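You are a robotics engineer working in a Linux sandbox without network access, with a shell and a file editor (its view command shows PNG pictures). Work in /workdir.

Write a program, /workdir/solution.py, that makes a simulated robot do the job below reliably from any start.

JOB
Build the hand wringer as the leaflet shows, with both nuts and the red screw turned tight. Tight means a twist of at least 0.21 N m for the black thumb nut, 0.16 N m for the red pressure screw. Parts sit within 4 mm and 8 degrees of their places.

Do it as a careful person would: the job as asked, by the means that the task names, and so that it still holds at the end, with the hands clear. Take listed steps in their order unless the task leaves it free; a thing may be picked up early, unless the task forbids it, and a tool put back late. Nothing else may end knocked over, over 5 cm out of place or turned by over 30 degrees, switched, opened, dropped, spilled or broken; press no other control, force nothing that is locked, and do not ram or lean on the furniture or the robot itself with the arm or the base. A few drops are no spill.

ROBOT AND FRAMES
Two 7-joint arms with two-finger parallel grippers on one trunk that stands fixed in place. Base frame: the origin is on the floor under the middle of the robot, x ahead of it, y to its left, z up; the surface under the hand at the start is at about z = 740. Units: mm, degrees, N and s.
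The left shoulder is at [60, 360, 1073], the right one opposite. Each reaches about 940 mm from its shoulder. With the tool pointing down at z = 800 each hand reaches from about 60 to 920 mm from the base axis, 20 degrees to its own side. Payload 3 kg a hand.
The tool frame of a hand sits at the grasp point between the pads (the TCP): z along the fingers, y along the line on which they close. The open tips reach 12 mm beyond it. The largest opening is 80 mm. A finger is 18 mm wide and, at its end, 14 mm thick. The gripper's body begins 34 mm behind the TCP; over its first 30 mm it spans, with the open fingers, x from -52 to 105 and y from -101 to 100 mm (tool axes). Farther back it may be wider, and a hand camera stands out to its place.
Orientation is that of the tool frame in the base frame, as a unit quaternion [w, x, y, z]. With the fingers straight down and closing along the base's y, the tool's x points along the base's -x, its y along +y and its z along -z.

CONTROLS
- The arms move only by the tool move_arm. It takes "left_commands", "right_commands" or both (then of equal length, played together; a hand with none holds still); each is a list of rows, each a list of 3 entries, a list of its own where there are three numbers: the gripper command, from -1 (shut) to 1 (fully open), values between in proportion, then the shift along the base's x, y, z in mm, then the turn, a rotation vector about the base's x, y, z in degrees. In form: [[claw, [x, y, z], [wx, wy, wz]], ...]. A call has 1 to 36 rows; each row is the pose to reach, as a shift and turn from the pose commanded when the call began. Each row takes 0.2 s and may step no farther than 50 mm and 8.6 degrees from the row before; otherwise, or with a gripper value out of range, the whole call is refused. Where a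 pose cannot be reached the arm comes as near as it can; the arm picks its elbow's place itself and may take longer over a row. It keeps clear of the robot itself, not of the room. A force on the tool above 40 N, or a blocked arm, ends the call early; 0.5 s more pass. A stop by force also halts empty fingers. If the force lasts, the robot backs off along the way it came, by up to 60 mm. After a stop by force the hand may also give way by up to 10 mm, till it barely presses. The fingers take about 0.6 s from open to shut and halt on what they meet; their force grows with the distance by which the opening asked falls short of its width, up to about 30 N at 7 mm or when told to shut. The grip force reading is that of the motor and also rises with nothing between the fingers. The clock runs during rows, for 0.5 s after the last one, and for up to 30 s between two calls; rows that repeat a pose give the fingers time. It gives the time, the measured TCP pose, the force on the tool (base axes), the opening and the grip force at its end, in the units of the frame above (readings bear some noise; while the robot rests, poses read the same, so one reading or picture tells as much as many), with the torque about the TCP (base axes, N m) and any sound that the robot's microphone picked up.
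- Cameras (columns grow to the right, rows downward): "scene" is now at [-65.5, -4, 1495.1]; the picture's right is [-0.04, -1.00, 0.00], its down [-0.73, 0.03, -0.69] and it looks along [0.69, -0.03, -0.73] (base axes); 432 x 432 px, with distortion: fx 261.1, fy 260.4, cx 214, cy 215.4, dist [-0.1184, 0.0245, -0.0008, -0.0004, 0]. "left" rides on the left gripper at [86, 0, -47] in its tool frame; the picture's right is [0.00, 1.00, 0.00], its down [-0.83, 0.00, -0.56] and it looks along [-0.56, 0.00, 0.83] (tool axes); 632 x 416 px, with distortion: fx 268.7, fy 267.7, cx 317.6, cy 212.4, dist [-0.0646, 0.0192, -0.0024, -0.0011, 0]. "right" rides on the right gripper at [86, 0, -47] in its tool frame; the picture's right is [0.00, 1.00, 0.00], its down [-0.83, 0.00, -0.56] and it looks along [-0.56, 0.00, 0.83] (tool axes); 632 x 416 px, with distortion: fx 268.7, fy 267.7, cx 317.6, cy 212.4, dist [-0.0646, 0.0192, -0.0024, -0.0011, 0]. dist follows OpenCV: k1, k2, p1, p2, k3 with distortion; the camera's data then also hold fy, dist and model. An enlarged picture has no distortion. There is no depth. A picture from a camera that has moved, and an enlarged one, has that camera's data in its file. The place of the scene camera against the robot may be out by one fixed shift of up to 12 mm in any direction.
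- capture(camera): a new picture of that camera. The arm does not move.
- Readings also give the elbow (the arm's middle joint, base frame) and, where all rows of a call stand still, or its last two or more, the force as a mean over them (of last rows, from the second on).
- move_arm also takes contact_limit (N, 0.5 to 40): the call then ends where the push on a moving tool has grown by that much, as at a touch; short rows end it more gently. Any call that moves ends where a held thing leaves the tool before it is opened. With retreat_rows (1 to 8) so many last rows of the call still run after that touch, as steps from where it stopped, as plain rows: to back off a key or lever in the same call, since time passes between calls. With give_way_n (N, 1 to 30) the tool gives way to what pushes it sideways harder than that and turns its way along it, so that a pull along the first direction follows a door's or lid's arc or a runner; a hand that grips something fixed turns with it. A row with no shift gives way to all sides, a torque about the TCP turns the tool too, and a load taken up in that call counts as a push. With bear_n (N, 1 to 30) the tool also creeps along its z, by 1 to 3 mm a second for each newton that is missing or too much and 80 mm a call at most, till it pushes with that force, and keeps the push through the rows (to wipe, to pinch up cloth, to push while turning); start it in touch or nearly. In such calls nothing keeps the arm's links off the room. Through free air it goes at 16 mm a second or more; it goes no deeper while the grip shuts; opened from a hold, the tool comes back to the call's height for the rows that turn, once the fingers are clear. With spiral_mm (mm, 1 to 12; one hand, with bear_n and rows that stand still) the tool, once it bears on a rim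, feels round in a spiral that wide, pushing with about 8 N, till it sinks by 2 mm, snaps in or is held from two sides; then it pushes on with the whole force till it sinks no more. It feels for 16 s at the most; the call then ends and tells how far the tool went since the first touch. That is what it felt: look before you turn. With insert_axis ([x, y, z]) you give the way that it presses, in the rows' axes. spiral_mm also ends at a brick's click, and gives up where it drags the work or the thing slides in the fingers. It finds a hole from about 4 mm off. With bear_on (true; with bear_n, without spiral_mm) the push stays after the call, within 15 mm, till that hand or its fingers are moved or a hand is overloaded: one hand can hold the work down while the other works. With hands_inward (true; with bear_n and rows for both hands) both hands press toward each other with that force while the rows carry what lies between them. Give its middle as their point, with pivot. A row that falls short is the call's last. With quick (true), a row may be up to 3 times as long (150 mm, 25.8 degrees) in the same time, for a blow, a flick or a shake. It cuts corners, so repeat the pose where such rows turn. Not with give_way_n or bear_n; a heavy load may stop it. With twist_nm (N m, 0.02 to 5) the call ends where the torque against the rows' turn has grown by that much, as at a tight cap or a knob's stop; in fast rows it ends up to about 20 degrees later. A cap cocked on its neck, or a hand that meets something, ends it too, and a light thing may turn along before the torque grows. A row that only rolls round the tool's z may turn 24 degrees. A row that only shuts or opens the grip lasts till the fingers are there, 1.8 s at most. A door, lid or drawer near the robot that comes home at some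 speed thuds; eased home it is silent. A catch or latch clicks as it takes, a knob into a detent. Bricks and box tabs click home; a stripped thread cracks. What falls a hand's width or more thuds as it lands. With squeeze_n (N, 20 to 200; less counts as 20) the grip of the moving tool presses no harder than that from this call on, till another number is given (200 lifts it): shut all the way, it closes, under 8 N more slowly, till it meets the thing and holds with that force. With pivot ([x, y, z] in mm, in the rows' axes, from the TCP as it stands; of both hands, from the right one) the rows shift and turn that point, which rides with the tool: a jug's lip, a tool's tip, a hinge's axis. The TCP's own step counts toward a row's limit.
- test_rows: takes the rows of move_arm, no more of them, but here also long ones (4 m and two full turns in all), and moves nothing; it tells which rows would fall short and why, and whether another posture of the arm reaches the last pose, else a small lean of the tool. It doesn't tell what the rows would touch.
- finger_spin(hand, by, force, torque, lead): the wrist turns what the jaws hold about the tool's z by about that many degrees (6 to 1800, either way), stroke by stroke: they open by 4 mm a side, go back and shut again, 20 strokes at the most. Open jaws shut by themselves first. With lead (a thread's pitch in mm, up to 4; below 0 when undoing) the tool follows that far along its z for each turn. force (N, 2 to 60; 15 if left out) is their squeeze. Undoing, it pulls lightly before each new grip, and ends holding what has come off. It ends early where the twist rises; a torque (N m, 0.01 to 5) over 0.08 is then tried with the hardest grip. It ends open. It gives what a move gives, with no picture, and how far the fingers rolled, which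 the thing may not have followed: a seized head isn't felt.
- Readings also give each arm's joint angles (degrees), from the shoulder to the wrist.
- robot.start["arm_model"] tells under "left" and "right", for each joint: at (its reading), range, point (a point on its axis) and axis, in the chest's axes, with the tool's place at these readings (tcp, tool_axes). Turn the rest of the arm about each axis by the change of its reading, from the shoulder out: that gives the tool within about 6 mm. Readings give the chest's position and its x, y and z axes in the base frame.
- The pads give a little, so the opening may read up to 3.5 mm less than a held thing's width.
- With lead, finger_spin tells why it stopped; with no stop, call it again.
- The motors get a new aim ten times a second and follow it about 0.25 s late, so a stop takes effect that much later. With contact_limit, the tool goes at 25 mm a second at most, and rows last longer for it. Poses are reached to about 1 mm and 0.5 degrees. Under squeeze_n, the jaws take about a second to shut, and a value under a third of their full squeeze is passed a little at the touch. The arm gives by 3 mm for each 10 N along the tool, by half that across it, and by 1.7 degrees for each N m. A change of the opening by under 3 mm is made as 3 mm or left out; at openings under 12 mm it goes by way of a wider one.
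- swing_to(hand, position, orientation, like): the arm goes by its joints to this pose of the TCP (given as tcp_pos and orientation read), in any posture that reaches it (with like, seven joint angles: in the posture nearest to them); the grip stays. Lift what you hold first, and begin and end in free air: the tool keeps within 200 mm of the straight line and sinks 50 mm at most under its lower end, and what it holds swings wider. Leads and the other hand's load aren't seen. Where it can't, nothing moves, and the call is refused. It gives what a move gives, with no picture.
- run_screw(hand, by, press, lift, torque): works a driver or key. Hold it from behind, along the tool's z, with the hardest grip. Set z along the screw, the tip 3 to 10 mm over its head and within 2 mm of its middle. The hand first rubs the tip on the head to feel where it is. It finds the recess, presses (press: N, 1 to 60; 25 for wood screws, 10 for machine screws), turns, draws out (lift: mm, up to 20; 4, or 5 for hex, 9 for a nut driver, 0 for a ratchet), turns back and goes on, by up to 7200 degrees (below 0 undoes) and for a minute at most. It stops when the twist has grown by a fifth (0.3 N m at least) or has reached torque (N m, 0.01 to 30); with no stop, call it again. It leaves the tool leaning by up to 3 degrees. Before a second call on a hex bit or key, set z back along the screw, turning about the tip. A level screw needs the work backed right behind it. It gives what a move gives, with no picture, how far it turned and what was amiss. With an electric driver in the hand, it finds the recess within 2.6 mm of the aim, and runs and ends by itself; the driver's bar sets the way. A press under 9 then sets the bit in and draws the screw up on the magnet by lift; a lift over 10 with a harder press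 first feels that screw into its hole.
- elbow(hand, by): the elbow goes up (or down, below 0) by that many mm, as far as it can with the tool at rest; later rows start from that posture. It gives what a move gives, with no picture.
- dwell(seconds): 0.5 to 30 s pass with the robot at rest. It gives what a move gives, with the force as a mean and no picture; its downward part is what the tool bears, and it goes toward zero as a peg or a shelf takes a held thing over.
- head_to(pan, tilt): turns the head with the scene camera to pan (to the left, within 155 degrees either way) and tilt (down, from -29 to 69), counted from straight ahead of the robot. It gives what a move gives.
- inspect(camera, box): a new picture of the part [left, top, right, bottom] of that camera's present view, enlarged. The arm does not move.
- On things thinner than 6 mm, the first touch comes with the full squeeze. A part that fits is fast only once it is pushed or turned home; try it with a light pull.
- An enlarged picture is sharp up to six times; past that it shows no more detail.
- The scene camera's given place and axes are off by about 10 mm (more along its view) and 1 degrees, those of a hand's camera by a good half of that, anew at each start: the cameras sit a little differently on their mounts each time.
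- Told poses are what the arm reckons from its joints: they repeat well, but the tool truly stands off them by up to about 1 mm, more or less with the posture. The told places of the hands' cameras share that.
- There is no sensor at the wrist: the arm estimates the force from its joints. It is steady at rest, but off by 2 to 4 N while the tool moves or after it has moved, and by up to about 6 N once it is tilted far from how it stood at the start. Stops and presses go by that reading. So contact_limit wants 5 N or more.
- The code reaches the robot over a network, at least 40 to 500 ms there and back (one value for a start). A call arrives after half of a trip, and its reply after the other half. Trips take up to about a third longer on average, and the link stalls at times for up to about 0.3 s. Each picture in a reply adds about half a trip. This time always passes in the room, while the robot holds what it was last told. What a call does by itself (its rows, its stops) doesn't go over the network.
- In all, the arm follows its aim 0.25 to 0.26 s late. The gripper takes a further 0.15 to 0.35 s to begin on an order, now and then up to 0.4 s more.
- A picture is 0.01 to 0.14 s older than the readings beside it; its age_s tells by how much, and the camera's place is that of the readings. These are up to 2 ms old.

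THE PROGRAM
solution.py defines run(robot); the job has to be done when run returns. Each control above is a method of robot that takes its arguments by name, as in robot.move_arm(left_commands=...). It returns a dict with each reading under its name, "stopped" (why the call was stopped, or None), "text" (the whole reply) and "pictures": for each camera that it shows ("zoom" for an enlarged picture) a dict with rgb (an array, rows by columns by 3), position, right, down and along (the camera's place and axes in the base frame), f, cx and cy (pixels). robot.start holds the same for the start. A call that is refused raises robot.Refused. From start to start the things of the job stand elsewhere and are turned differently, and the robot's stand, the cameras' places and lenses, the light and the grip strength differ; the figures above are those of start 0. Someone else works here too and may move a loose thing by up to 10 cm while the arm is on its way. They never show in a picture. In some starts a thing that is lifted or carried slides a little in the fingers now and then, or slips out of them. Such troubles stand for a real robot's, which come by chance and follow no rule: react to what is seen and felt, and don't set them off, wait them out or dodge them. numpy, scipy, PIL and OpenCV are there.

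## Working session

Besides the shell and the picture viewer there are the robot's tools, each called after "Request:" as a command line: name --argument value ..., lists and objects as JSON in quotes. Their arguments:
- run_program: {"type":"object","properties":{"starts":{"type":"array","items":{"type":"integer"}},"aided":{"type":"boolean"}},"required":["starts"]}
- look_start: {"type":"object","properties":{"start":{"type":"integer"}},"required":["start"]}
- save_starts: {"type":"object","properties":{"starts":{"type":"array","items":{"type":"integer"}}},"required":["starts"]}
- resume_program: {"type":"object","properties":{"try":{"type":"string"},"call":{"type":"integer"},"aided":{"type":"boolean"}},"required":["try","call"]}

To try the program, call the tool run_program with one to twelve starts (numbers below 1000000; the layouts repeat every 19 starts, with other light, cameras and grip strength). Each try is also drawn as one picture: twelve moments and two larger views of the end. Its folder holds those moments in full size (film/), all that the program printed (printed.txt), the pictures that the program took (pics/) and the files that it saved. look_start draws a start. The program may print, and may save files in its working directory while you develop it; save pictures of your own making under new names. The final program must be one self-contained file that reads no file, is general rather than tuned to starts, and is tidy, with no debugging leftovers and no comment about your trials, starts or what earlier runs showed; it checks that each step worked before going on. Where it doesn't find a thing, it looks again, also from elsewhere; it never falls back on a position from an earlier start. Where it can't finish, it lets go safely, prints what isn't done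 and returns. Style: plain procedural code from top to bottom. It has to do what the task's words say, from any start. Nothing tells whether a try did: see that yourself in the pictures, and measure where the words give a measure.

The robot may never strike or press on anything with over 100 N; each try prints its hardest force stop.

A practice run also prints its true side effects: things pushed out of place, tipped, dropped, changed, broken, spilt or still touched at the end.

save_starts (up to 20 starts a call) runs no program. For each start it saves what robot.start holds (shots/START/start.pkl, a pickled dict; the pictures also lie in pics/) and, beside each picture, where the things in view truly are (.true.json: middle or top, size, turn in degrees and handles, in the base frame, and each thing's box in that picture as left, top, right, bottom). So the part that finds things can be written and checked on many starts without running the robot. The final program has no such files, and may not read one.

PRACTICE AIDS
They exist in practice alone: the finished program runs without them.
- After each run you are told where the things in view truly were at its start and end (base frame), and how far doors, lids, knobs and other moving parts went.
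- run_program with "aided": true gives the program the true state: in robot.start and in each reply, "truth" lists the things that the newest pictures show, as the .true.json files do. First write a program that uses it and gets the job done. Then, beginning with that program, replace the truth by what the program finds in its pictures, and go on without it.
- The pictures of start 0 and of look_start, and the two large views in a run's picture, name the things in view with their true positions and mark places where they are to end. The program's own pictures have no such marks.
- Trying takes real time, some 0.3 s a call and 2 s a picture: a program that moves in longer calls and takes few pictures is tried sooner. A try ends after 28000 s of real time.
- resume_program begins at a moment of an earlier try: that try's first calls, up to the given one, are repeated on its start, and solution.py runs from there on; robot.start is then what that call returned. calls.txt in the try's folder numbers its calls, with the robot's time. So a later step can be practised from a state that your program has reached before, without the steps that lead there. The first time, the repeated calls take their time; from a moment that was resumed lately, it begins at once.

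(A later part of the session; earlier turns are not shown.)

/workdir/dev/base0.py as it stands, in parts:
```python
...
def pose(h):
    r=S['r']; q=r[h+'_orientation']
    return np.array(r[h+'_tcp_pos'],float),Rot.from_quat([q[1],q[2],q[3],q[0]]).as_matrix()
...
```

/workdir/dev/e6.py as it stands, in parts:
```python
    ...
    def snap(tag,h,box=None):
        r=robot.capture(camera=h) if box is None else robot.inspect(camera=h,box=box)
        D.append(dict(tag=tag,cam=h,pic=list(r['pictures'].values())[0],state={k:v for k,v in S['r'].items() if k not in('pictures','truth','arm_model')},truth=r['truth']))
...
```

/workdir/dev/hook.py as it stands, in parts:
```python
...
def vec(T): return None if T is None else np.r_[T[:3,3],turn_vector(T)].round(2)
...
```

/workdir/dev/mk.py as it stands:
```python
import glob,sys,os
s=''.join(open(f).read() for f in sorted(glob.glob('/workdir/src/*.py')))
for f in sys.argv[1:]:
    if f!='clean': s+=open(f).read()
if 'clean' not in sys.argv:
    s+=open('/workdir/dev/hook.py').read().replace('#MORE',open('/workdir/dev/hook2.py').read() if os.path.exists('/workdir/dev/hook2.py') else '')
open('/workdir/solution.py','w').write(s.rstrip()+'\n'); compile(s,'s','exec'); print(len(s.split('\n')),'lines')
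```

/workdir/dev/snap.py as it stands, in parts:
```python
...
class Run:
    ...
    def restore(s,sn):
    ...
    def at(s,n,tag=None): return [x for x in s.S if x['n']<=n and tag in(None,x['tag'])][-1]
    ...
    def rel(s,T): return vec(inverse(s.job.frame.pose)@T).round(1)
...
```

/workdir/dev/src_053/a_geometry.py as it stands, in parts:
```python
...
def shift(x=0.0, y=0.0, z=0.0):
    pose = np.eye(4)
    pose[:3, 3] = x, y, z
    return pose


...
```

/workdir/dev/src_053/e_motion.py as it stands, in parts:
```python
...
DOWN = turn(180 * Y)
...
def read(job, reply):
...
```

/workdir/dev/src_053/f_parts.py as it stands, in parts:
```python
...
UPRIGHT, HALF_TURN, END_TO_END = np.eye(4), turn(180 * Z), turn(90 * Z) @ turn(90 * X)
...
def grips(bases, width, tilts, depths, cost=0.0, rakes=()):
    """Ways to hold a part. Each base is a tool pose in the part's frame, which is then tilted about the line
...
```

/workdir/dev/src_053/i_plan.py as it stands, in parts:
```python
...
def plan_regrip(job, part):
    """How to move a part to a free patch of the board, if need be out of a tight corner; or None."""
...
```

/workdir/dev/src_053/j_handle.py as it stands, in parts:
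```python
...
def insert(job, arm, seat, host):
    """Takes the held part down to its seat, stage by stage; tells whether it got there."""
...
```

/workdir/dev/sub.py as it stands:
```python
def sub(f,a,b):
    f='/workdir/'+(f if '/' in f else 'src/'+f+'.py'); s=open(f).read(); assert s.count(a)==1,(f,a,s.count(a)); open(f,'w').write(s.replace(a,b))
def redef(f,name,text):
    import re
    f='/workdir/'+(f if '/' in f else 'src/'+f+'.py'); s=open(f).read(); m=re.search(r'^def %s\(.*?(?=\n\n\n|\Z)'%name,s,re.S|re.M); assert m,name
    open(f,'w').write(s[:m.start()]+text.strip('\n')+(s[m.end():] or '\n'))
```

```bash
cd /workdir && cat src/e_motion.py; sed -n 1,123p src/b_models.py; cat dev/snap.py; cat dev/res.py
```

```text
# ---------------------------------------------------------------- reach and clearance

DOWN = turn(180 * Y)
MARGINS = (1.5, 3, 6, 11, 18)
TOUCH = 7


class Unfinished(Exception):
    """The job cannot go on."""


def forearm_poses(arm, wrist, forearm, hinge):
    poses = np.tile(np.eye(4), (len(wrist), 1, 1))
    poses[:, :3] = np.stack([-forearm, -arm.side * hinge, arm.side * np.cross(forearm, hinge), wrist], axis=2)
    return poses


def posture(arm, tools):
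    """For a stack of tool poses, with the elbow up: the forearm's poses and the strain, infinite if out of reach."""
    along = tools[:, :3, 2]
    flange = tools[:, :3, 3] - 207 * along
    forearm = unit(flange - arm.shoulder)
    for _ in range(6):
        ahead = forearm + 0.18 * unit(flange - arm.shoulder)
        ahead = unit(ahead - along * dot(ahead, along)[:, None])
        wrist = flange - 88 * ahead
        span, line = norm(wrist - arm.shoulder, axis=1), unit(wrist - arm.shoulder)
        bend = np.arccos(np.clip((span ** 2 + 392.8 ** 2 - 326.6 ** 2) / (2 * 392.8 * span), -1, 1)) + np.radians(12.1)
        forearm = np.cos(bend)[:, None] * line - np.sin(bend)[:, None] * unit(Z - line * line[:, 2:])
    hinge = np.cross(ahead, along)
    roll = np.degrees(np.arctan2(-arm.side * dot(tools[:, :3, 0], hinge), -dot(tools[:, :3, 0], ahead)))
    roll = (roll + 225) % 360 - 225
    lean = angle(hinge, np.cross(Z, line))
    strain = (span - 660).clip(0) / 30 + np.abs(roll + 45) / 400 + lean / 60 + (lean - 60).clip(0) / 5
    able = (span > 250) & (span < 704) & (roll > -200) & (roll < 108) & (lean < 100) & (dot(forearm, ahead) > 0.1)
    return forearm_poses(arm, wrist, forearm, hinge), np.where(able, strain, np.inf)


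def forearm_now(arm):
    """The forearm's pose as the readings show it."""
    link = arm.tool @ turn(arm.side * arm.joints[6] * Z)
    wrist, hinge = apply(link, (88, 0, -207)), link[:3, 1]
    forearm = apply(turn(12.1 * unit(np.cross(arm.elbow - arm.shoulder, wrist - arm.elbow))), wrist - arm.elbow)
    return forearm_poses(arm, wrist[None], unit(forearm - hinge * dot(forearm, hinge))[None], hinge[None])[0]


def hand_bodies(tool, opening):
    fingers = [Record(shape=FINGER, pose=tool @ turn(a * Z) @ shift(y=opening / 2)) for a in (0, 180)]
    return fingers + [Record(shape=PALM, pose=tool)]


def known(job, *without):
    return [body for body in job.bodies if body.pose is not None and not any(body is other for other in without)]


def terrain(job, *without):
    """Height maps of the table with all things on it, 1 mm to a cell, widened by each of the margins,
    and how far ahead the hand may go without coming near the wall."""
    origin = job.board.pose[:2, 3] - (550, 800)
    heights = np.full((1600, 1100), job.board.pose[2, 3] - BOARD_HEIGHT, np.float32)
    for body in known(job, *without):
        pose = shift(*-origin) @ body.pose
        for piece in body.shape.solids:
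            points, planes = apply(pose, piece.corners), piece.planes @ inverse(pose)
            cells = points[:, :2].round().clip(0, (1099, 1599)).astype(np.int32)
            low, size = cells.min(0), np.ptp(cells, axis=0) + 1
            footprint = cv2.fillConvexPoly(np.zeros(size[::-1], np.uint8), cv2.convexHull(cells - low), 1)
            cells, roof = np.argwhere(footprint.T) + low, planes[planes[:, 2] > 0.05]
            tops = (-(cells @ roof[:, :2].T + roof[:, 3]) / roof[:, 2]).min(1).clip(None, points[:, 2].max())
            heights[cells[:, 1], cells[:, 0]] = np.maximum(heights[cells[:, 1], cells[:, 0]], tops)
    discs = [cv2.getStructuringElement(cv2.MORPH_ELLIPSE, (2 * int(margin) + 1,) * 2) for margin in MARGINS]
    maps = np.dstack([cv2.dilate(heights, disc) for disc in discs])
    return Record(origin=origin, maps=maps, farthest=job.board.pose[0, 3] + 290)


def headroom(land, poses, points):
    """For each pose and each margin: how far the lowest of the points stays above the height map."""
    world = np.float32(poses[:, :3, :3]) @ np.float32(points.T) + np.float32(poses[:, :3, 3:])
    column = (world[:, 0] - land.origin[0] + 0.5).astype(int).clip(0, land.maps.shape[1] - 1)
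    row = (world[:, 1] - land.origin[1] + 0.5).astype(int).clip(0, land.maps.shape[0] - 1)
    return (world[:, 2, :, None] - land.maps[row, column]).min(1)


def stance_cost(land, arm, tools, *openings):
    """How awkward each tool pose is for the arm; infinite if out of reach or in collision. The fingers are
    checked at each of the openings."""
    forearms, cost = posture(arm, tools)
    tilt, ahead = angle(tools[:, :3, 2], -Z), tools[:, 0, 3] - 200 * tools[:, 0, 2].clip(None, 0)
    cost = np.where((tilt < 72) & (ahead < land.farthest), cost + tilt / 25, np.inf)
    for pose in arm.balked:
        cost += 5 * np.exp(-norm((tools - pose) / (0.6, 0.6, 0.6, 150), axis=(1, 2)) ** 2)
    able = np.flatnonzero(np.isfinite(cost))
    for some in np.array_split(able, len(able) // 300 + 1):
        clear = headroom(land, tools[some], PALM_SKIN)[:, 1:] > MARGINS[1:]
        clear &= headroom(land, forearms[some], FOREARM_SKIN)[:, [-2, -2, -1, -1]] > 8
        for side, opening in product((0, 180), openings):
            fingers = tools[some] @ turn(side * Z)
            fingers[:, :3, 3] += fingers[:, :3, 1] * np.resize(opening, len(tools))[some, None] / 2
            clear &= headroom(land, fingers, FINGER_SKIN)[:, :-1] > 1
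        cost[some] += np.array([np.inf, 4, 1.5, 0.4, 0])[clear.sum(1)]
    return cost


def between(arm, start, goal, step):
    """Tool poses from start to goal, turning the way round that the wrist allows."""
    ends = []
    for pose in (start, goal):
        lean = swing(-Z, pose[:3, 2])
        yaw = arm.side * turn_vector(turn(-lean) @ pose @ DOWN)[2]
        ends.append(np.r_[pose[:3, 3], lean, arm.side * ((yaw + 245) % 360 - 245)])
    change = ends[1] - ends[0]
    count = int(max(norm(change[:3]) / step, (norm(change[3:6]) + abs(change[6])) / 8)) + 1
    stops = [ends[0] + change * k / count for k in range(1, count + 1)]
    return [shift(*stop[:3]) @ turn(stop[3:6]) @ turn(stop[6] * Z) @ DOWN for stop in stops]


def route(land, arm, goal):
    """Tool poses up, across and down towards the goal, as far as they are clear in any posture of the arm;
    None if there is no way."""
    fingers = [apply(turn(a * Z) @ shift(y=y), FINGER.corners) for a in (0, 180) for y in (10, 40)]
    points, step, clearance = np.vstack([PALM_SKIN, SWEEP_SKIN, *fingers]), 45, 14
    if arm.held is not None:
        points, step, clearance = np.vstack([points, apply(arm.hold, skin(arm.held.shape, 12))]), 30, 28
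    low = shift(z=max(0, 14 - headroom(land, goal[None], points)[0, -1])) @ goal
    for height in np.arange(max(min(arm.tool[2, 3], low[2, 3]), land.maps[0, 0, 0] + 105), 1200, 12):
        a, b = (shift(z=max(0, height - pose[2, 3])) @ pose for pose in (arm.tool, low))
        if headroom(land, np.array([a] + between(arm, a, b, 18)), points)[:, -1].min() > clearance:
            legs = [(c, d) for c, d in ((arm.tool, a), (a, b), (b, low)) if not np.allclose(c, d)]
            return [pose for c, d in legs for pose in between(arm, c, d, step) + [d]] + [low]
    return None


# ---------------------------------------------------------------- moving

def read(job, reply):
    for arm in job.arms:
        if arm.name + '_tcp_pos' in reply:
            arm.tool = shift(*reply[arm.name + '_tcp_pos'])
            arm.tool[:3, :3] = Rotation.from_quat(np.roll(reply[arm.name + '_orientation'], -1)).as_matrix()
            arm.gap, arm.moment = reply[arm.name + '_opening'], np.array(reply[arm.name + '_moment'])
            arm.joints, arm.elbow = np.array(reply[arm.name + '_joint angles']), np.array(reply[arm.name + '_elbow'])
            if arm.held is not None:
                arm.held.pose = arm.tool @ arm.hold


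def order(job, control, **arguments):
    reply = getattr(job.robot, control)(**arguments)
    read(job, reply)
    return reply


def drive(job, arm, poses, **options):
    """Takes the tool through the poses; tells whether it got through without a stop."""
    for first in range(0, len(poses), 20):
        some = poses[first:first + 20]
        rows = [[float(arm.opening) / 40 - 1, (pose[:3, 3] - arm.tool[:3, 3]).tolist(),
                 turn_vector(pose @ inverse(arm.tool)).tolist()] for pose in some]
        try:
            reply = order(job, 'move_arm', **{arm.name + '_commands': rows}, **options)
        except job.robot.Refused:
            return False
        short = inverse(some[-1]) @ arm.tool
        if reply['stopped'] or norm(short[:3, 3]) > 8 or norm(turn_vector(short)) > 4:
            return False
    return True


def slide(job, arm, goal, step, **options):
    return drive(job, arm, between(arm, arm.tool, goal, step), **options)


def feel(job, arm, goal, step=3, via=()):
    """Moves slowly and stops at a touch; tells whether it got there."""
    poses = [arm.tool, *via]
    return drive(job, arm, poses[1:] + between(arm, poses[-1], goal, step), contact_limit=TOUCH)


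def set_fingers(job, arm, opening):
    arm.opening = min(opening, 80)
    drive(job, arm, [arm.tool], squeeze_n=150)


def holding(arm):
    return arm.gap > arm.width - 7


def has_room(land, arm, goal):
    """Whether the forearm, as it stands now, stays clear when the tool goes down to the goal."""
    pose = shift(*goal[:3, 3] - arm.tool[:3, 3]) @ forearm_now(arm)
    return headroom(land, pose[None], FOREARM_SKIN)[0, 2] > 2


def unwind(job, arm):
    """Lifts the hand over everything and swings the arm back into its usual posture."""
    slide(job, arm, shift(z=max(0, 1170 - arm.tool[2, 3])) @ arm.tool, 25)
    if arm.tool[2, 3] > 1030:
        with suppress(job.robot.Refused):
            order(job, 'swing_to', hand=arm.name, position=[540, 330 * arm.side, 1180], orientation=[0, 0, 1, 0],
                  like=arm.usual_joints)


def travel(job, arm, goal, further=0):
    """Takes the tool over everything to a goal in free air, with the other arm out of the way; tells whether
    it got there with room to go down so much further."""
    other = job.arms[arm is job.arms[0]]
    if goal is not arm.park and norm(other.tool[:3, 3] - other.park[:3, 3]) > 100:
        travel(job, other, other.park)
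    land = terrain(job, arm.held)
    for again in (False, True):
        if again or abs(arm.joints[2]) > 75 or abs(arm.joints[4]) > 110:
            unwind(job, arm)
        poses = route(land, arm, goal)
        if poses is None or not drive(job, arm, poses):
            if arm.held is not None and not holding(arm):
                return False
            continue
        if abs(dot(arm.elbow - arm.shoulder, unit(np.cross(forearm_now(arm)[:3, 3] - arm.shoulder, Z)))) > 20:
            with suppress(job.robot.Refused):
                order(job, 'elbow', hand=arm.name, by=200)
        if has_room(land, arm, shift(z=-further) @ goal):
            if norm(goal[:3, 3] - arm.tool[:3, 3]) < 3 or feel(job, arm, goal, 10):
                return True
            break
    arm.balked.append(goal)
    return False


# ---------------------------------------------------------------- taking pictures

def photograph(job, camera, points, border=15):
    """An enlarged picture of the points with a border (mm) round them."""
    lens = camera.lens
    carrier = np.eye(4) if camera.arm is None else camera.arm.tool
    local = apply(inverse(carrier @ camera.place @ camera.mount), points)
    flat = (local[:, :2] / local[:, 2:].clip(40)).clip(-1.4, 1.4)
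    square = dot(flat, flat)[:, None]
    distortion = 1 + lens['dist'][0] * square + lens['dist'][1] * square ** 2
    pixels = flat * distortion * lens['f'] + (lens['cx'], lens['cy'])
    size = np.array(lens['rgb'].shape[1::-1])
    border = border * lens['f'] / local[:, 2:].clip(40)
    low, high = (pixels - border).min(0).clip(0, size), (pixels + border).max(0).clip(0, size)
    half = size * max(((high - low) / size).max(), 1 / 6) / 2
    centre = ((low + high) / 2).clip(half, size - half)
    window = np.r_[centre - half, centre + half].round().astype(int).tolist()
    data = order(job, 'inspect', camera=camera.name, box=window)['pictures']['zoom']
    hands = [body for arm in job.arms for body in hand_bodies(arm.tool, arm.gap)]
    forearms = [Record(shape=FOREARM, pose=forearm_now(arm)) for arm in job.arms]
    return make_picture(data, camera.mount, camera.gain, hands + forearms)


def viewpoint(arm, target, distance, heading, slant):
    """The tool pose that points the hand camera at a target, along a heading and so far off the vertical."""
    place = arm.camera.place
    pose = turn(heading * Z) @ turn((angle(place[:3, 2], Z) - slant) * Y) @ DOWN
    return shift(*(target - apply(pose @ place, distance * Z))) @ pose


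def rough_gain(rgb):
    """Gains that give the bright part of a picture, which is the table, its slightly cool grey."""
    pixels = rgb[rgb.max(2) < 250].astype(np.float32)
    bright = pixels[pixels.sum(1) >= np.percentile(pixels.sum(1), 70)]
    return np.insert(np.exp((-0.025, 0.055) - np.median(hue(bright), axis=0)), 1, 1)


def balance_white(job, camera, pictures):
    """Sets the camera's gains so that the board shows its known blue."""
    spots = apply(job.frame.pose, list(product(range(-110, 111, 8), range(-430, 431, 8), [0])))
    spots = [(picture, project(picture, spots)) for picture in pictures]
    hues = np.vstack([hue(sample(picture.rgb, at[None])[0][in_picture(picture, at)]) for picture, at in spots])
    wanted = found = 0.9 * HUES[BLUE, :2]
    for width in (0.12, 0.1, 0.06, 0.04, 0.03):
        found = np.average(hues, axis=0, weights=np.exp(-dot(hues - found, hues - found) / width ** 2) + 1e-12)
    gain = np.float32(np.insert(np.exp((wanted - found) / 0.9), 1, 1))
    camera.gain = camera.gain * gain
    for picture in pictures:
        for level in picture.levels:
            level *= gain


# ---------------------------------------------------------------- the kit
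# The frame's origin lies under its middle on the board, with y along the rollers and the label towards -x.
# Each part is drawn the way it sits in the finished wringer.

TABLE_HEIGHT, BOARD_HEIGHT = 740, 9


def frame_shape():
    solids = [prism(rounded(69.7, 144.7, 12), (4, 10.6), GREEN, 1.6), box((-64, -44), (-45, 45), (10.5, 10.8), WHITE)]
    for end in (1, -1):
        plate = (121.2 * end, 132.8 * end)
        solids += [prism([(-54, 10.6), (54, 10.6), (29.5, 50), (-29.5, 50)], plate, GREEN, 0.8, 'y'),
                   box((-29.4, 29.4), plate, (50, 72), GREEN, 0.8),
                   prism(circle(2.85, 22.3 * end, 127 * end), (195.2, 222), STEEL, 0.8)]
        for side in (1, -1):
            outlines = [[(14.9, 50), (29.6, 50), (29.6, 195.2), (17.5, 195.2), (14.9, 192.2)],
                        [(6.6, 72), (14.9, 72), (14.9, 125.3), (6.6, 121.2)],
                        [(29.6, 66.5), (79.7, 77.5), (79.7, 84.6), (29.6, 84.6)]]
            solids += [prism(np.multiply(outline, (side, 1)), plate, GREEN, 0.8, 'y') for outline in outlines]
            solids.append(prism(circle(3.7, 62 * side, 127 * end), (84.6, 98.6), STEEL, 1.2))
    return shape(solids)


def board_shape():
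    strips = [((-249, 119), (440, 448.5)), ((-249, 119), (-488.5, -480)),
              *product([(-150, -30)], [(200, 208), (242, 250)]), *product([(-175, -167), (-133, -125)], [(-45, 75)]),
              *product([(-180, -170), (-20, -10)], [(285, 427), (-374, -234)])]
    rails = [box(xs, ys, (0, 6), WOOD) for xs, ys in strips]
    return shape([box((-250, 120), (-490, 450), (-BOARD_HEIGHT, 0), BLUE)] + rails)


def roller_shape(crank):
    solids = [prism(circle(21), (-98, 98), WHITE, 1, 'y'),
              prism(circle(5.7), (-151 if crank else -137, 137), STEEL, 0, 'y'),
              prism(circle(10), (136.2, 140.8), STEEL, 0.5, 'y'), prism(circle(10), (-140.8, -136.2), STEEL, 0.5, 'y')]
    if crank:
        solids += [prism(np.vstack([circle(8.5), circle(8, 0, -55)]), (-155.5, -150.6), GREEN, 0.3, 'y'),
                   prism(circle(8.8, 0, -55), (-214.6, -155.5), RED, 0.7, 'y')]
    return shape(solids)


def gutter_shape():
    return shape([prism(rounded(27.6, 104.2, 7), (22.5, 24), STEEL), prism(rounded(27, 103.6, 7), (0, 22.5), MIRROR)])


def apron_shape():
    holes = [prism(circle(5.3, 0, y), (0.5, 8.7), HOLE) for y in (127, -127)]
    return shape([prism(rounded(24.9, 139.7, 6), (0.6, 8.6), WOOD, 0.5)] + holes)


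def block_shape():
    ears = [box((12 * a, 20.7 * a), (6.6 * b, 10.9 * b), (0, 20), BRASS, 0.5) for a in (1, -1) for b in (1, -1)]
    return shape([box((-14, 14), (-6.7, 6.7), (0, 20), BRASS, 0.3), prism(circle(6.3), (20, 30), BRASS, 2.4)] + ears)


def spring_shape():
    return shape([prism(circle(10.6), (0.3, 23.7), RED, 0.8), prism(circle(7.6), (0.2, 23.8), HOLE)])


def beam_shape():
    return shape([box((-21, 21), (-120, 120), (0, 13), BLACK, 0.4),
                  box((-13.5, 13.5), (-138, 138), (0, 13), BLACK, 0.4)])


def bar_shape():
    holes = [prism(circle(4.3, 22.3 * end, 127 * end), (-0.1, 16.1), HOLE) for end in (1, -1)]
    holes.append(prism(circle(4.2), (-0.1, 22.1), HOLE))
    return shape([prism(rounded(29.2, 142.5, 6), (0, 16), GREEN, 0.7), prism(circle(12), (16, 22), BRASS, 0.5)] + holes)


def nut_shape():
    return shape([prism(circle(13.7), (4.2, 14.8), BLACK, 0.3), prism(circle(8.4), (0.2, 4.2), BLACK),
                  prism(circle(3.4), (0.1, 14.9), HOLE)])


def screw_shape():
    lobes = [(7, 13 * np.cos(a), 13 * np.sin(a)) for a in np.radians([0, 60, 120])] + [(17.6, 0, 0)]
    levels = [(47, 2.2), (49.6, 0), (60.4, 0), (63, 2.2)]
    knob = [solid([(x, y, z) for z, cut in levels for end in (1, -1)
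                   for x, y in circle(radius - cut, a * end, b * end)], RED)
            for radius, a, b in lobes]
    return shape(knob + [prism(circle(3.6), (0, 47), STEEL, 1)])


def holder_shape():
    return shape([prism(rounded(25, 25, 4), (0, 40), WOOD, 0.5), prism(circle(5.2), (0.1, 40.1), HOLE)])


def leaflet_shape(half_width):
    return shape([prism([(-5, 0), (150, 268), (200, 268), (200, 0)], (-half_width, half_width), ROOM, 0, 'y')])


# ---------------------------------------------------------------- the robot's hand, in its tool frame

def skin(form, spacing):
    """Points spread over the surface of a shape, closer together along its sharp edges."""
    sharp = form.edges[dot(form.edges[:, 6:9], form.edges[:, 9:12]) < 0.5, :3]
    points = [some[np.unique((some / size).round(), axis=0, return_index=True)[1]]
              for some, size in ((np.vstack([form.corners, form.edges[:, :3]]), spacing), (sharp, spacing / 3))]
    for piece in form.solids:
        spans = zip(piece.corners.min(0), piece.corners.max(0))
        grid = np.array(list(product(*[np.linspace(a, b, int((b - a) / spacing) + 2) for a, b in spans])))
        heights = grid @ piece.planes[:, :3].T + piece.planes[:, 3]
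        feet = grid - heights.max(1)[:, None] * piece.planes[heights.argmax(1), :3]
        on_face = (feet @ piece.planes[:, :3].T + piece.planes[:, 3]).max(1) < 0.01
        points.append(feet[on_face & (np.abs(heights.max(1)) < 0.6 * spacing)])
    return np.vstack(points)


FINGER = shape([box((-9, 9), (0, 14), (-6, 12), ROBOT),
                solid([*product((-9, 9), (6, 14), [-6]), *product((-10.5, 10.5), (15, 26), (-24, -34))], ROBOT)])
PALM = shape([solid([*product((-18, 18), (-101, 101), [-34]), *product((-21, 21), (-101, 101), [-100])], ROBOT),
              box((-52, -30), (-16, 16), (-80, -45), ROBOT), box((72, 108), (-17, 17), (-84, -46), ROBOT),
              solid([*product([20], (-8, 8), (-88, -102)), *product([80], (-8, 8), (-62, -76))], ROBOT),
              prism(circle(46), (-265, -100), ROBOT), box((-35, 35), (-90, 90), (-140, -105), ROBOT)])
# The forearm is drawn from the wrist joint, with x towards the elbow and y towards the robot's middle.
FOREARM = shape([solid([(x, y, z) for x, z in circle(56) for y in (-55, 130)]
                       + [(x, y, z) for x, z in circle(58, 330) for y in (-60, 65)], ROBOT)])
# The room round the hand that the forearm's end may take up, whatever the posture.
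SWEEP = shape([prism(circle(200), (-265, -150), ROBOT)])
FINGER_SKIN, PALM_SKIN, FOREARM_SKIN, SWEEP_SKIN = skin(FINGER, 4), skin(PALM, 11), skin(FOREARM, 13), skin(SWEEP, 30)


exec(open('/workdir/dev/k1.py').read().split("if sys.argv[0]")[0])
import os
class Run:
    def __init__(s,name):
        s.name=name; s.d='/workdir/runs/'+name; s.R=records(s.d); s.S=pickle.load(open(s.d+'/snaps.pkl','rb'))
        files=[x for x in sorted(glob.glob(s.d+'/pics/*.png'),key=lambda x:int(os.path.basename(x).split('_')[0])) if 'zoom' in x]
        s.files=dict(zip([i for i,r in enumerate(s.R) if r[0]=='inspect'],files))
        st=s.R[0][2]
        for p in st['pictures'].values(): p['rgb']=cv2.imdecode(p['rgb'],1) if p['rgb'].ndim<3 else p['rgb']
        s.job=set_up(Record(start=st))
    def restore(s,sn):
        job=s.job
        for b,p in zip(job.bodies,sn['poses']): b.pose=p
        for b,p in zip(job.parts,sn['seats']): b.seat=p
        job.leaflet.shape=leaflet_shape(sn['leaf'])
        for a,v in zip(job.arms,sn['arms']):
            vars(a).update(v); a.held=None if v['held'] is None else job.bodies[v['held']]
        for c,v in zip((job.scene,job.arms[0].camera,job.arms[1].camera),sn['cams']): c.mount,c.gain,c.place=v
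        return job,job.bodies[sn['part']],job.arms[sn['arm']=='right']
    def at(s,n,tag=None): return [x for x in s.S if x['n']<=n and tag in(None,x['tag'])][-1]
    def picture(s,i):
        job=s.job; cam=dict(scene=job.scene,left=job.arms[0].camera,right=job.arms[1].camera)[s.R[i][1]['camera']]
        for j in range(max(0,i-6),i+1): read(job,s.R[j][2])
        robot=[b for a in job.arms for b in hand_bodies(a.tool,a.gap)+[Record(shape=FOREARM,pose=forearm_now(a))]]
        p=make_picture(loadpic(s.files[i]),cam.mount,cam.gain,robot); p.cam=cam.name; p.n=i; return p
    def pictures(s,sn,most=9):
        nxt=min([x['n'] for x in s.S if x['n']>sn['n']]+[1e9])
        return [s.picture(i) for i in sorted(s.files) if sn['n']<i<=nxt][:most]
    def rel(s,T): return vec(inverse(s.job.frame.pose)@T).round(1)
def crop(p,part,bodies,size=200,targets=None,pad=1.7):
    u=project(p,corners(part)); c=(u.min(0)+u.max(0))/2; h=np.ptp(u,axis=0).max()*pad/2; sc=size/2/h
    im=draw(p,[part] if targets is None else targets,bodies,sc); return cv2.getRectSubPix(im,(size,size),tuple(map(float,(c+.5)*sc)))
def label(im,t): cv2.putText(im,str(t),(2,12),0,0.42,(0,255,255),1); return im
# res.py run n tag nkinds : builds a solution.py that goes on from a snapshot; resume at the printed call
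exec(open('/workdir/dev/snap.py').read())
r=Run(sys.argv[1]); sn=r.at(int(sys.argv[2]),sys.argv[3]); st=dict(r.R[0][2]); st['pictures']={c:dict(p,rgb=p['rgb'].shape) for c,p in st['pictures'].items()}
def plain(x):
    if isinstance(x,np.ndarray): return 'np.array(%r)'%x.tolist()
    if isinstance(x,dict): return '{'+','.join('%r:%s'%(k,plain(v)) for k,v in x.items())+'}'
    if isinstance(x,(list,tuple)): return '['+','.join(map(plain,x))+']'
    return repr(x.item() if isinstance(x,np.generic) else x)
open('/tmp/res.py','w').write('''
_sn,_st=%s,%s
_su=set_up
def set_up(robot):
    for p in _st['pictures'].values(): p['rgb']=np.full(p['rgb'],128,np.uint8)
    job=_su(Record(start=_st)); job.robot=robot; return job
def get_to_know(job):
    sn=_sn
    for b,p in zip(job.bodies,sn['poses']): b.pose=p
    for b,p in zip(job.parts,sn['seats']): b.seat=p
    job.leaflet.shape=leaflet_shape(sn['leaf'])
    for a,v in zip(job.arms,sn['arms']): vars(a).update(v)
    for c,v in zip((job.scene,job.arms[0].camera,job.arms[1].camera),sn['cams']): c.mount,c.gain,c.place=v
    order(job,'dwell',seconds=0.5)
    for k in job.kit: k.seats=k.seats[sum(p.seat is not None for p in job.parts if p.name==k.name):]
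    job.kit=[k for k in job.kit if k.seats][:%s]
'''%(plain(sn),plain(st),sys.argv[4]))
os.system('python3 /workdir/dev/mk.py /tmp/res.py'); print('snapshot at',sn['n'],r.R[sn['n']][2].get('time_s'))
```

```bash
cd /workdir && export OMP_NUM_THREADS=1 && python3 - <<'E'
import sys
sys.path.insert(0,'dev')
from sub import sub
sub('f_parts',"""             + grips([shift(0, y, 55) @ END_TO_END for y in (0, 6, -6, 11, -11)], 16, [0], (18,), 2, rakes),""",
"""             + grips([shift(z=z) @ DOWN for z in (52, 50)], 39, (125, 135, 145, -125, -135, -145), (5, 8), 3, rakes[:1])
             + grips([shift(0, y, 55) @ END_TO_END for y in (0, 6, -6, 11, -11)], 16, [0], (18,), 2, rakes),""")
E
python3 dev/mk.py; cat > /tmp/t1.py <<'E'
exec(open('/workdir/dev/snap.py').read())
import time
r=Run('053_start512'); sn=r.at(886,'plan'); job,part,arm=r.restore(sn)
print(part.name, r.rel(part.pose))
t=time.time(); m=plan_regrip(job,part); print(time.time()-t)
if m is not None:
    print(m.cost,m.arm.name,vec(m.grip.pose).round(1),m.grip.opening,'goal',r.rel(m.goal))
    for T in (part.pose@m.same@m.grip.start, m.goal@m.grip.pose): print(r.rel(T), T[:3,2].round(2))
E
python3 /tmp/t1.py; dev/F 053_start512 | tail -40
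```

```text
2040 lines
pressure screw [ -80.9 -347.6   64.6   35.   176.5   -0.1]
11.894222497940063
33.019494966453166 right [-6.6  0.  45.4  0.  51.   0. ] 53 goal [ -94.3 -327.2   24.4  -94.5   54.6   87.9]
[ -76.8 -352.9   19.2  -51.9 -121.9  -30.8] [-0.47  0.61 -0.63]
[-117.2 -287.5   27.6 -136.    78.5   42.7] [-0.29  0.5  -0.82]
2150.7 #1013 plan pressure screw None 1.9
2166.9 #1018 look pressure screw True [-80.9 -347.3 64.3 34.9 176.5 -0.1] 0.93 1.3
2166.9 #1018 plan pressure screw None 0.6
2166.9 #1018 plan pressure screw None 0.5
2166.9 #1018 plan pressure screw None 2.2
2166.9 #1018 plan pressure screw None 2.2
2166.9 #1018 plan pressure screw None 2.2
2166.9 #1018 plan pressure screw None 1.9
2184.2 #1023 look pressure screw True [-80.7 -347.6 64.4 34.9 176.5 -0.1] 0.92 1.2
2184.2 #1023 plan pressure screw None 0.5
2184.2 #1023 plan pressure screw None 0.5
2184.2 #1023 plan pressure screw None 1.8
2184.2 #1023 plan pressure screw None 1.9
2184.2 #1023 plan pressure screw None 1.8
2184.2 #1023 plan pressure screw None 1.8
2227.7 #1043 stock 10.8 [('pressure ', [-81.0, -348.0, 65.0]), ('screw hol', [79.0, -428.0, 1.0])]
2245.9 #1047 look pressure screw True [-80.9 -347.7 64.2 118.6 135.3 -0.] 0.92 1.3
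2245.9 #1047 AFRESH
2253.4 #1052 look pressure screw True [-80.8 -347.4 64.2 118.4 135.4 -0.] 0.94 1.3
2253.4 #1052 plan pressure screw None 0.6
2253.4 #1052 plan pressure screw None 0.5
2253.4 #1052 plan pressure screw None 2.0
2253.4 #1052 plan pressure screw None 1.9
2253.4 #1052 plan pressure screw None 2.0
2253.4 #1052 plan pressure screw None 2.0
2270.2 #1057 look pressure screw True [-80.8 -347.5 64. 118.4 135.4 -0.] 0.93 1.3
2270.2 #1057 plan pressure screw None 0.5
2270.2 #1057 plan pressure screw None 0.5
2270.2 #1057 plan pressure screw None 1.9
2270.2 #1057 plan pressure screw None 1.9
2270.2 #1057 plan pressure screw None 2.1
2270.2 #1057 plan pressure screw None 2.0
2286.8 #1062 look pressure screw True [-80.9 -347.5 64.3 118.3 135.5 -0.] 0.92 1.3
2286.8 #1062 plan pressure screw None 0.5
2286.8 #1062 plan pressure screw None 0.5
2286.8 #1062 plan pressure screw None 1.9
2286.8 #1062 plan pressure screw None 1.9
2286.8 #1062 plan pressure screw None 1.9
2286.8 #1062 plan pressure screw None 2.0
2304.2 #1066 end cpu 558.291843642
```

```bash
cd /workdir && dev/F 053_start515 | head -60; grep -n "" runs/053_start515/calls.txt | sed -n 118,140p | cut -c1-250
```

```text
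 6.0 #5 frame [525.83 -54.52 749. 0. 0. -0.19] [0.97 1. 1.07] 2.4
 31.4 #19 survey frame
 61.8 #36 survey frame
 61.8 #36 calibrated [514.43 -49.83 747.38 0. 0.11 -0.02] (array([-1.54, 8.17, -5.38, -0.52, -0.49, 0.22]), array([0.97, 1. , 1.1])) (array([-5.17, -0.14, -3.64, -0.18, -0.16, -0.02]), array([1.02, 1. , 1.06])) 1.6
 69.4 #41 leaflet True [181.3 -399.8 -9. 0. -0. 4.]
 69.4 #41 stock 122.7 [('drip gutt', [-91.0, -433.0, 0.0]), ('crank rol', [-150.0, 15.0, 21.0]), ('apron boa', [-95.0, 396.0, 7.0]), ('apron boa', [-96.0, 314.0, 7.0]), ('plain rol', [-90.0, 225.0, 22.0]), ('bearing b', [86.0, 338.0, 2.0]), ('bearing b', [85.0, 400.0, 1.0]), ('red sprin', [84.0, 224.0, 1.0]), ('red sprin', [85.0, 279.0, 0.0]), ('pressure ', [-90.0, -259.0, 5.0]), ('top bar', [-90.0, -340.0, 6.0]), ('thumb nut', [100.0, -372.0, -1.0]), ('thumb nut', [85.0, -279.0, -1.0]), ('pressure ', [77.0, -433.0, 3.0]), ('screw hol', [80.0, -429.0, -1.0])]
 105.9 #47 scene [5.98 31.43 -5.93 1.29 -0.64 0.36] 0.2
 113.6 #52 look drip gutter True [-89.6 -434.6 -1.8 1. 1. -89.9] 0.81 1.0
 113.6 #52 plan drip gutter right 2.0 w 56 70 pick [-89.6 -435.1 22.2 1.3 -0. 0.1] put [0. 0. 35.2 0. -0. 90.] 0.2
 127.5 #57 grasp True 55.6 [-88.2 -434.8 -1.7 1. 1. -89.9] 0.83
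 129.5 #58 move_arm right [427.0, -485.9, 806.8] F [0.8, 0.0, -1.8] o 45.7 r8 held thing left the tool
 129.5 #58 LIFT FAILED
 167.2 #81 stock 5.0 [('drip gutt', [-90.0, -434.0, 1.0]), ('crank rol', [-150.0, 14.0, 21.0]), ('apron boa', [-96.0, 396.0, 6.0]), ('apron boa', [-96.0, 314.0, 7.0]), ('plain rol', [-90.0, 225.0, 21.0]), ('bearing b', [85.0, 338.0, 1.0]), ('bearing b', [85.0, 401.0, 0.0]), ('red sprin', [84.0, 225.0, 0.0]), ('red sprin', [84.0, 279.0, -0.0]), ('pressure ', [-89.0, -260.0, 5.0]), ('top bar', [-90.0, -342.0, 6.0]), ('thumb nut', [100.0, -373.0, 0.0]), ('thumb nut', [85.0, -281.0, 0.0]), ('pressure ', [79.0, -438.0, 4.0]), ('screw hol', [80.0, -430.0, 0.0])]
 182.3 #87 look drip gutter True [-89.6 -434.3 -0.5 -0.9 -0.3 -89.7] 0.89 1.0
 182.3 #87 plan drip gutter right 0.6 w 56 70 pick [-89.5 -434. 19.5 -0.8 0.4 0.2] put [-0. 0. 31.2 0. -0. 90.] 0.2
 191.6 #91 move_arm right [424.9, -484.4, 767.4] F [0.4, 1.2, -0.3] o 55.8 r1 force on the tool passed its limit at 49 N (the readings are from after the stop)
 191.6 #91 grasp True 55.8 [-89.5 -434.9 -0.5 -0.9 -0.3 -89.8] 0.9
 192.3 #92 move_arm right [424.4, -484.7, 776.1] F [0.5, 0.4, -0.4] o 55.6 r2 held thing left the tool
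 193.5 #93 move_arm right [424.3, -484.7, 774.8] F [-0.3, 0.7, -0.3] o 55.6 r3 touch
 193.5 #93 LIFT FAILED
 204.5 #100 look drip gutter True [-91.6 -434.7 -1.4 -0.5 -1.6 -90.2] 0.87 1.5
 204.5 #100 plan drip gutter right 4.7 w 56 70 pick [-106.9 -434.1 22.4 17.6 2.1 178.8] put [0. 15. 35.2 9.4 -9.4 89.6] 0.2
 208.1 #102 grasp False 69.7 [-91.6 -434.7 -1.4 -0.5 -1.6 -90.2] 0.49
 215.9 #107 look drip gutter True [-90.2 -435.1 -0.4 -1.4 -0.9 -89.7] 0.86 1.0
 215.9 #107 plan drip gutter right 1.0 w 56 70 pick [-90.1 -434.6 19.6 -0.5 -2.3 -179.7] put [-0. 0. 31.2 0. -0. 90.] 0.2
 229.1 #112 grasp True 55.8 [-88.9 -435.6 -0.4 -1.4 -0.9 -89.8] 0.65
 246.6 #119 measure True [0.4 1.2 57. -0.9 -0. 0.2] in [-0.1 -1.6 20.8 0.7 -0.4 89.7] 0.81 0.3
 248.9 #122 measure True [0.5 -0.7 28.8 0. -0. -0.2] in [-0.1 -1. 21. 0.8 -0.4 89.6] 0.85 0.3
 250.1 #125 measure True [-0.6 0.4 28.6 0.1 -0. 0.2] in [0.2 -1.1 20.8 0.8 -0.3 89.6] 0.8 0.4
 251.4 #128 measure True [0.5 0.6 28.2 0.1 -0.1 -0.3] in [0.2 -1.2 20.6 0.9 -0.2 89.6] 0.81 0.3
 254.5 #130 LEANT move_arm ['the right wrist leant on something, up to 5 N']
 254.5 #132 measure True [-0. 0.9 10.6 0.2 0.1 -0.2] in [0. -0.8 20.8 0.8 -0.3 89.6] 0.83 0.3
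 254.5 #132 insert True 55.8
 256.1 #133 LEANT move_arm ['the right wrist leant on something, up to 11 N']
 258.2 #134 LEANT move_arm ['the right wrist leant on something, up to 13 N']
 272.3 #142 look drip gutter True [0. 1.8 12.2 0.1 -1.6 -0.3] 0.77 1.3
 272.3 #142 DONE drip gutter [1.9 1.7]
 284.6 #149 look crank roller True [-150. 15.2 21.2 -0.1 77.8 -0.] 0.8 3.0
 284.6 #149 plan crank roller left 3.2 w 42 56 pick [-150.4 15.2 24.2 4.8 -4.9 -89.9] put [-0.2 0. 80.8 3.1 -3.1 -90.] 0.3
 303.8 #156 grasp True 41.6 [-148.7 16.1 21.2 -0. 77.8 -0.1] 0.83
 311.8 #161 measure True [0.2 -0.8 243.6 0.7 80.6 0.6] in [-5. 0.8 -0.1 65.1 -66.2 -72.2] 0.94 1.3
 315.4 #164 measure True [-0.1 0.2 212.6 -0.2 80.5 -0.1] in [-5. 0.9 -0.4 65. -66.1 -72.3] 0.91 0.3
 321.9 #168 measure True [-0.6 0.6 138. -0.1 80.6 -0.1] in [-4. 0.8 -0.3 65.1 -66. -72.2] 0.98 0.3
 323.1 #171 measure True [-0.3 -0.3 138.9 -0.1 80.6 -0.1] in [-3.9 0.6 -0.3 65. -66.1 -72.1] 0.98 0.3
 328.9 #175 measure True [0.2 0.3 77.4 0.2 80.9 0.1] in [-4.7 0.5 -0.4 65.4 -66.2 -71.9] 0.97 0.3
 328.9 #175 insert True 41.6
 346.1 #184 look crank roller True [-1. 0.3 77.2 -0.2 -0.7 0.1] 0.66 3.4
 346.1 #184 DONE crank roller [1. 0.2]
 355.1 #188 find crank True [-0.7 -0.4 78.2 -0.4 28.5 -0.2] 2.7
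 355.1 #188 plan crank roller right 2.3 w 42 56 pick [0.7 -0.4 80.9 22.1 22.6 87.8] put [-0.7 -0.4 81.2 -0.4 0.2 89.9] 0.3
 370.0 #194 grasp True 41.8 [-1.1 -0.3 78.2 -0.4 28.5 0.1] 0.97
 371.6 #195 move_arm right [514.1, -50.2, 828.6] F [0.2, -0.3, 1.2] o 41.8 r4 touch
 389.2 #204 find crank True [0.3 -0. 77.9 -0.3 11.8 0.1] 2.9
 389.2 #204 crank 11.8 frame [514.43 -49.83 -0.02]
 405.2 #212 look apron board True [-95. 314.4 5.9 -0.4 0. 90.1] 0.92 1.4
 405.2 #212 plan apron board left 2.4 w 49.7 63.7 pick [-80.1 314.5 20. -0.2 -0.2 0.1] put [62. -15. 99. -0. -0. -90.] 0.3
 420.2 #218 grasp True 49.5 [-95.2 315.4 5.9 -0.4 0. 90.] 0.89
 434.6 #225 measure True [62. -0.6 135.8 0.3 0.9 179.5] in [0.1 14.4 14.4 -0. 0.6 90.2] 0.92 0.3
 437.0 #228 measure True [61.8 0.9 104.8 0.9 -0.3 179.8] in [0.2 15.7 15.4 -0.1 0.9 90.5] 0.91 0.4
 438.3 #231 measure True [62.4 0.2 106.1 0.2 0.3 -179.6] in [0.6 15.7 15.7 -0.1 0.8 90.4] 0.92 0.3
118:118 246.6 s inspect
119:119 246.7 s inspect
120:120 248.9 s move_arm
121:121 249.0 s inspect
122:122 249.1 s inspect
123:123 250.1 s move_arm
124:124 250.2 s inspect
125:125 250.3 s inspect
126:126 251.4 s move_arm
127:127 251.5 s inspect
128:128 251.6 s inspect
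129:129 252.6 s move_arm
130:130 254.5 s move_arm
131:131 254.6 s inspect
132:132 254.7 s inspect
133:133 256.1 s move_arm
134:134 258.2 s move_arm
135:135 258.3 s inspect
136:136 261.7 s move_arm
137:137 263.2 s elbow
138:138 263.3 s inspect
139:139 268.3 s move_arm
140:140 269.4 s elbow
```

```bash
cd /workdir && export OMP_NUM_THREADS=1 && cat > /tmp/t2.py <<'E'
exec(open('/workdir/dev/snap.py').read())
r=Run('053_start515')
for i in range(108,140):
    rec=r.R[i]
    if rec[0]!='inspect':
        d=rec[2]
        print(i,rec[0],d.get('right_tcp_pos'),d.get('right_orientation'),d.get('right_joint angles'),d.get('right_elbow'),d.get('right_contact_force'),d.get('right_opening'),d.get('stopped'))
print(r.R[133][2].get('text'))
E
python3 /tmp/t2.py; grep -l "LEANT" runs/05*/printed.txt runs/04*/printed.txt | head -20; ls runs/053_start515 runs/053_start515/film; ls runs/053_start515/pics | sed -n 100,140p
```

```text
108 move_arm [424.9, -483.7, 843.8] [0.012, 1.0, 0.005, -0.002] [-1.1, 2.0, -17.4, 159.0, -2.4, 18.9, -196.8] [149.0, -385.8, 1386.0] [-1.7, -0.4, -0.1] 69.7 None
109 move_arm [423.7, -483.0, 821.3] [0.012, 1.0, 0.002, -0.002] [-1.5, 6.6, -15.9, 158.8, 1.8, 14.6, -199.3] [175.0, -386.0, 1378.0] [-0.8, 0.0, -0.1] 69.7 None
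111 move_arm [425.9, -484.3, 767.4] [0.012, 1.0, -0.003, -0.006] [-17.8, 18.1, -1.9, 155.7, -8.2, 6.5, -191.2] [227.0, -417.0, 1348.2] [-0.4, 0.1, -0.3] 69.7 None
112 move_arm [425.9, -484.2, 767.4] [0.012, 1.0, -0.003, -0.006] [-17.8, 18.1, -1.9, 155.7, -8.1, 6.5, -191.2] [227.0, -417.0, 1348.2] [-1.1, 0.1, 0.5] 55.8 None
113 move_arm [425.7, -483.7, 821.8] [0.012, 1.0, -0.003, -0.006] [-20.0, 6.4, 0.8, 158.1, -6.0, 15.7, -193.1] [171.0, -398.9, 1378.1] [-0.3, -0.7, -2.5] 55.8 None
114 move_arm [496.7, -135.6, 1024.1] [0.004, 0.809, -0.587, -0.003] [-13.8, -8.0, 40.2, 132.8, 6.5, 54.1, -85.7] [90.0, -312.9, 1395.2] [-0.7, -0.9, -1.5] 55.8 None
115 move_arm [513.8, -50.5, 976.2] [0.0, 0.709, -0.705, 0.003] [-9.0, 9.5, 44.2, 124.7, -9.2, 48.8, -49.4] [177.8, -321.0, 1374.9] [0.0, 0.2, -2.2] 55.8 None
116 elbow [513.7, -50.5, 976.3] [0.0, 0.709, -0.705, 0.003] [-9.0, 9.5, 44.2, 124.7, -9.2, 48.8, -49.4] [177.8, -321.0, 1374.9] [-0.1, 0.2, -2.2] 55.8 None
117 move_arm [514.9, -49.9, 825.2] [-0.003, -0.706, 0.708, 0.001] [-1.3, 29.4, 34.0, 125.2, -29.7, 33.7, -35.1] [275.8, -319.1, 1314.9] [0.6, -1.3, -0.1] 55.8 None
120 move_arm [514.9, -51.5, 797.2] [0.003, -0.703, 0.711, 0.007] [0.4, 33.0, 31.1, 124.8, -32.3, 30.0, -33.3] [290.9, -315.9, 1299.0] [-0.1, 0.1, -1.0] 55.8 None
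123 move_arm [514.1, -50.5, 796.8] [0.002, -0.706, 0.708, 0.007] [0.5, 33.1, 31.2, 124.9, -32.5, 30.0, -33.6] [291.0, -315.0, 1299.0] [1.0, -0.9, -0.8] 55.8 None
126 move_arm [515.2, -50.5, 796.2] [0.002, -0.703, 0.711, 0.008] [0.6, 33.2, 31.1, 124.7, -32.4, 30.0, -33.2] [292.1, -315.0, 1299.0] [0.0, -1.0, -1.1] 55.8 None
129 move_arm [514.1, -51.6, 796.2] [0.002, -0.706, 0.708, 0.007] [0.4, 33.1, 31.1, 125.0, -32.5, 29.9, -33.6] [291.2, -316.0, 1299.0] [0.7, -0.9, -2.0] 55.8 None
130 move_arm [514.5, -49.8, 778.8] [0.002, -0.703, 0.711, 0.008] [2.0, 35.5, 29.2, 123.9, -34.1, 28.5, -32.2] [300.0, -310.9, 1289.1] [0.6, -0.1, 1.0] 55.8 None
133 move_arm [514.3, -49.9, 778.7] [0.003, -0.704, 0.71, 0.007] [2.1, 35.5, 29.1, 124.0, -34.2, 28.4, -32.0] [300.0, -310.9, 1289.1] [-0.1, -0.2, 0.8] 67.9 None
134 move_arm [515.1, -51.0, 832.6] [0.003, -0.703, 0.711, 0.007] [-2.4, 28.4, 34.9, 126.0, -27.9, 33.3, -36.3] [271.0, -322.2, 1319.1] [0.5, -0.4, -2.0] 67.9 None
136 move_arm [519.9, -82.3, 929.6] [0.037, 0.765, -0.642, 0.04] [-9.8, 14.5, 42.9, 126.4, -21.2, 47.6, -52.6] [205.1, -328.0, 1364.0] [0.4, -0.8, 0.0] 79.7 None
137 elbow [519.8, -82.2, 929.7] [0.037, 0.765, -0.642, 0.04] [17.4, 11.0, 15.2, 126.9, -11.9, 45.8, -59.1] [186.2, -298.1, 1367.9] [-0.4, 0.6, -0.5] 79.7 None
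139 move_arm [627.5, -50.0, 944.6] [-0.002, 0.975, 0.0, -0.223] [8.0, 42.2, 24.2, 76.8, -3.4, 86.6, -149.4] [320.1, -289.0, 1257.2] [1.6, -1.3, 0.6] 79.7 None
time_s: 256.1
left_tcp_pos: [399.9, 480.3, 1100.2]
left_orientation: [-0.001, 0.502, 0.865, 0.0]
left_contact_force: [0.5, 0.9, -1.0]
left_mean force: [0.42, 0.91, -1.1]
left_moment: [-0.34, 0.02, -0.1]
left_opening: 79.9
left_grip_force: 0.1
left_joint angles: [-9.4, -35.4, -8.8, 147.6, -5.6, 67.6, -74.7]
left_elbow: [-56.9, 354.0, 1378.0]
right_tcp_pos: [514.3, -49.9, 778.7]
right_orientation: [0.003, -0.704, 0.71, 0.007]
right_contact_force: [-0.1, -0.2, 0.8]
right_mean force: [-0.04, -0.24, 0.98]
right_moment: [0.07, 0.01, 0.19]
right_opening: 67.9
right_grip_force: 0.1
right_joint angles: [2.1, 35.5, 29.1, 124.0, -34.2, 28.4, -32.0]
right_elbow: [300.0, -310.9, 1289.1]
right joints allow a turn about the tool's z of: [210.0, -190.0]
the right wrist leant on something, up to 11 N
chest position: [0.1, 0.2, 1073.0]
chest axes: [[1.0, 0.0, 0.0001], [0.0, 1.0, -0.0002], [-0.0001, 0.0002, 1.0]]
head pan, tilt: [0.0, 46.9]
stops so far: 1, the hardest at 49 N
runs/053_start515/printed.txt
runs/053_start515:
calls.txt
film
film.png
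log.txt
pics
printed.txt
rec.pkl
snaps.pkl
solution.py

runs/053_start515/film:
00_0s.png
01_50s.png
02_114s.png
03_186s.png
04_302s.png
05_419s.png
06_654s.png
07_852s.png
08_1051s.png
09_1297s.png
10_1523s.png
11_1797s.png
153_zoom.png
154_zoom.json
154_zoom.png
157_zoom.json
157_zoom.png
158_zoom.json
158_zoom.png
161_zoom.json
161_zoom.png
164_zoom.json
164_zoom.png
169_zoom.json
169_zoom.png
170_zoom.json
170_zoom.png
172_zoom.json
172_zoom.png
177_zoom.json
177_zoom.png
182_zoom.json
182_zoom.png
189_zoom.json
189_zoom.png
190_zoom.json
190_zoom.png
192_zoom.json
192_zoom.png
193_zoom.json
193_zoom.png
197_zoom.json
197_zoom.png
198_zoom.json
198_zoom.png
200_zoom.json
200_zoom.png
201_zoom.json
201_zoom.png
204_zoom.json
204_zoom.png
205_zoom.json
205_zoom.png
```

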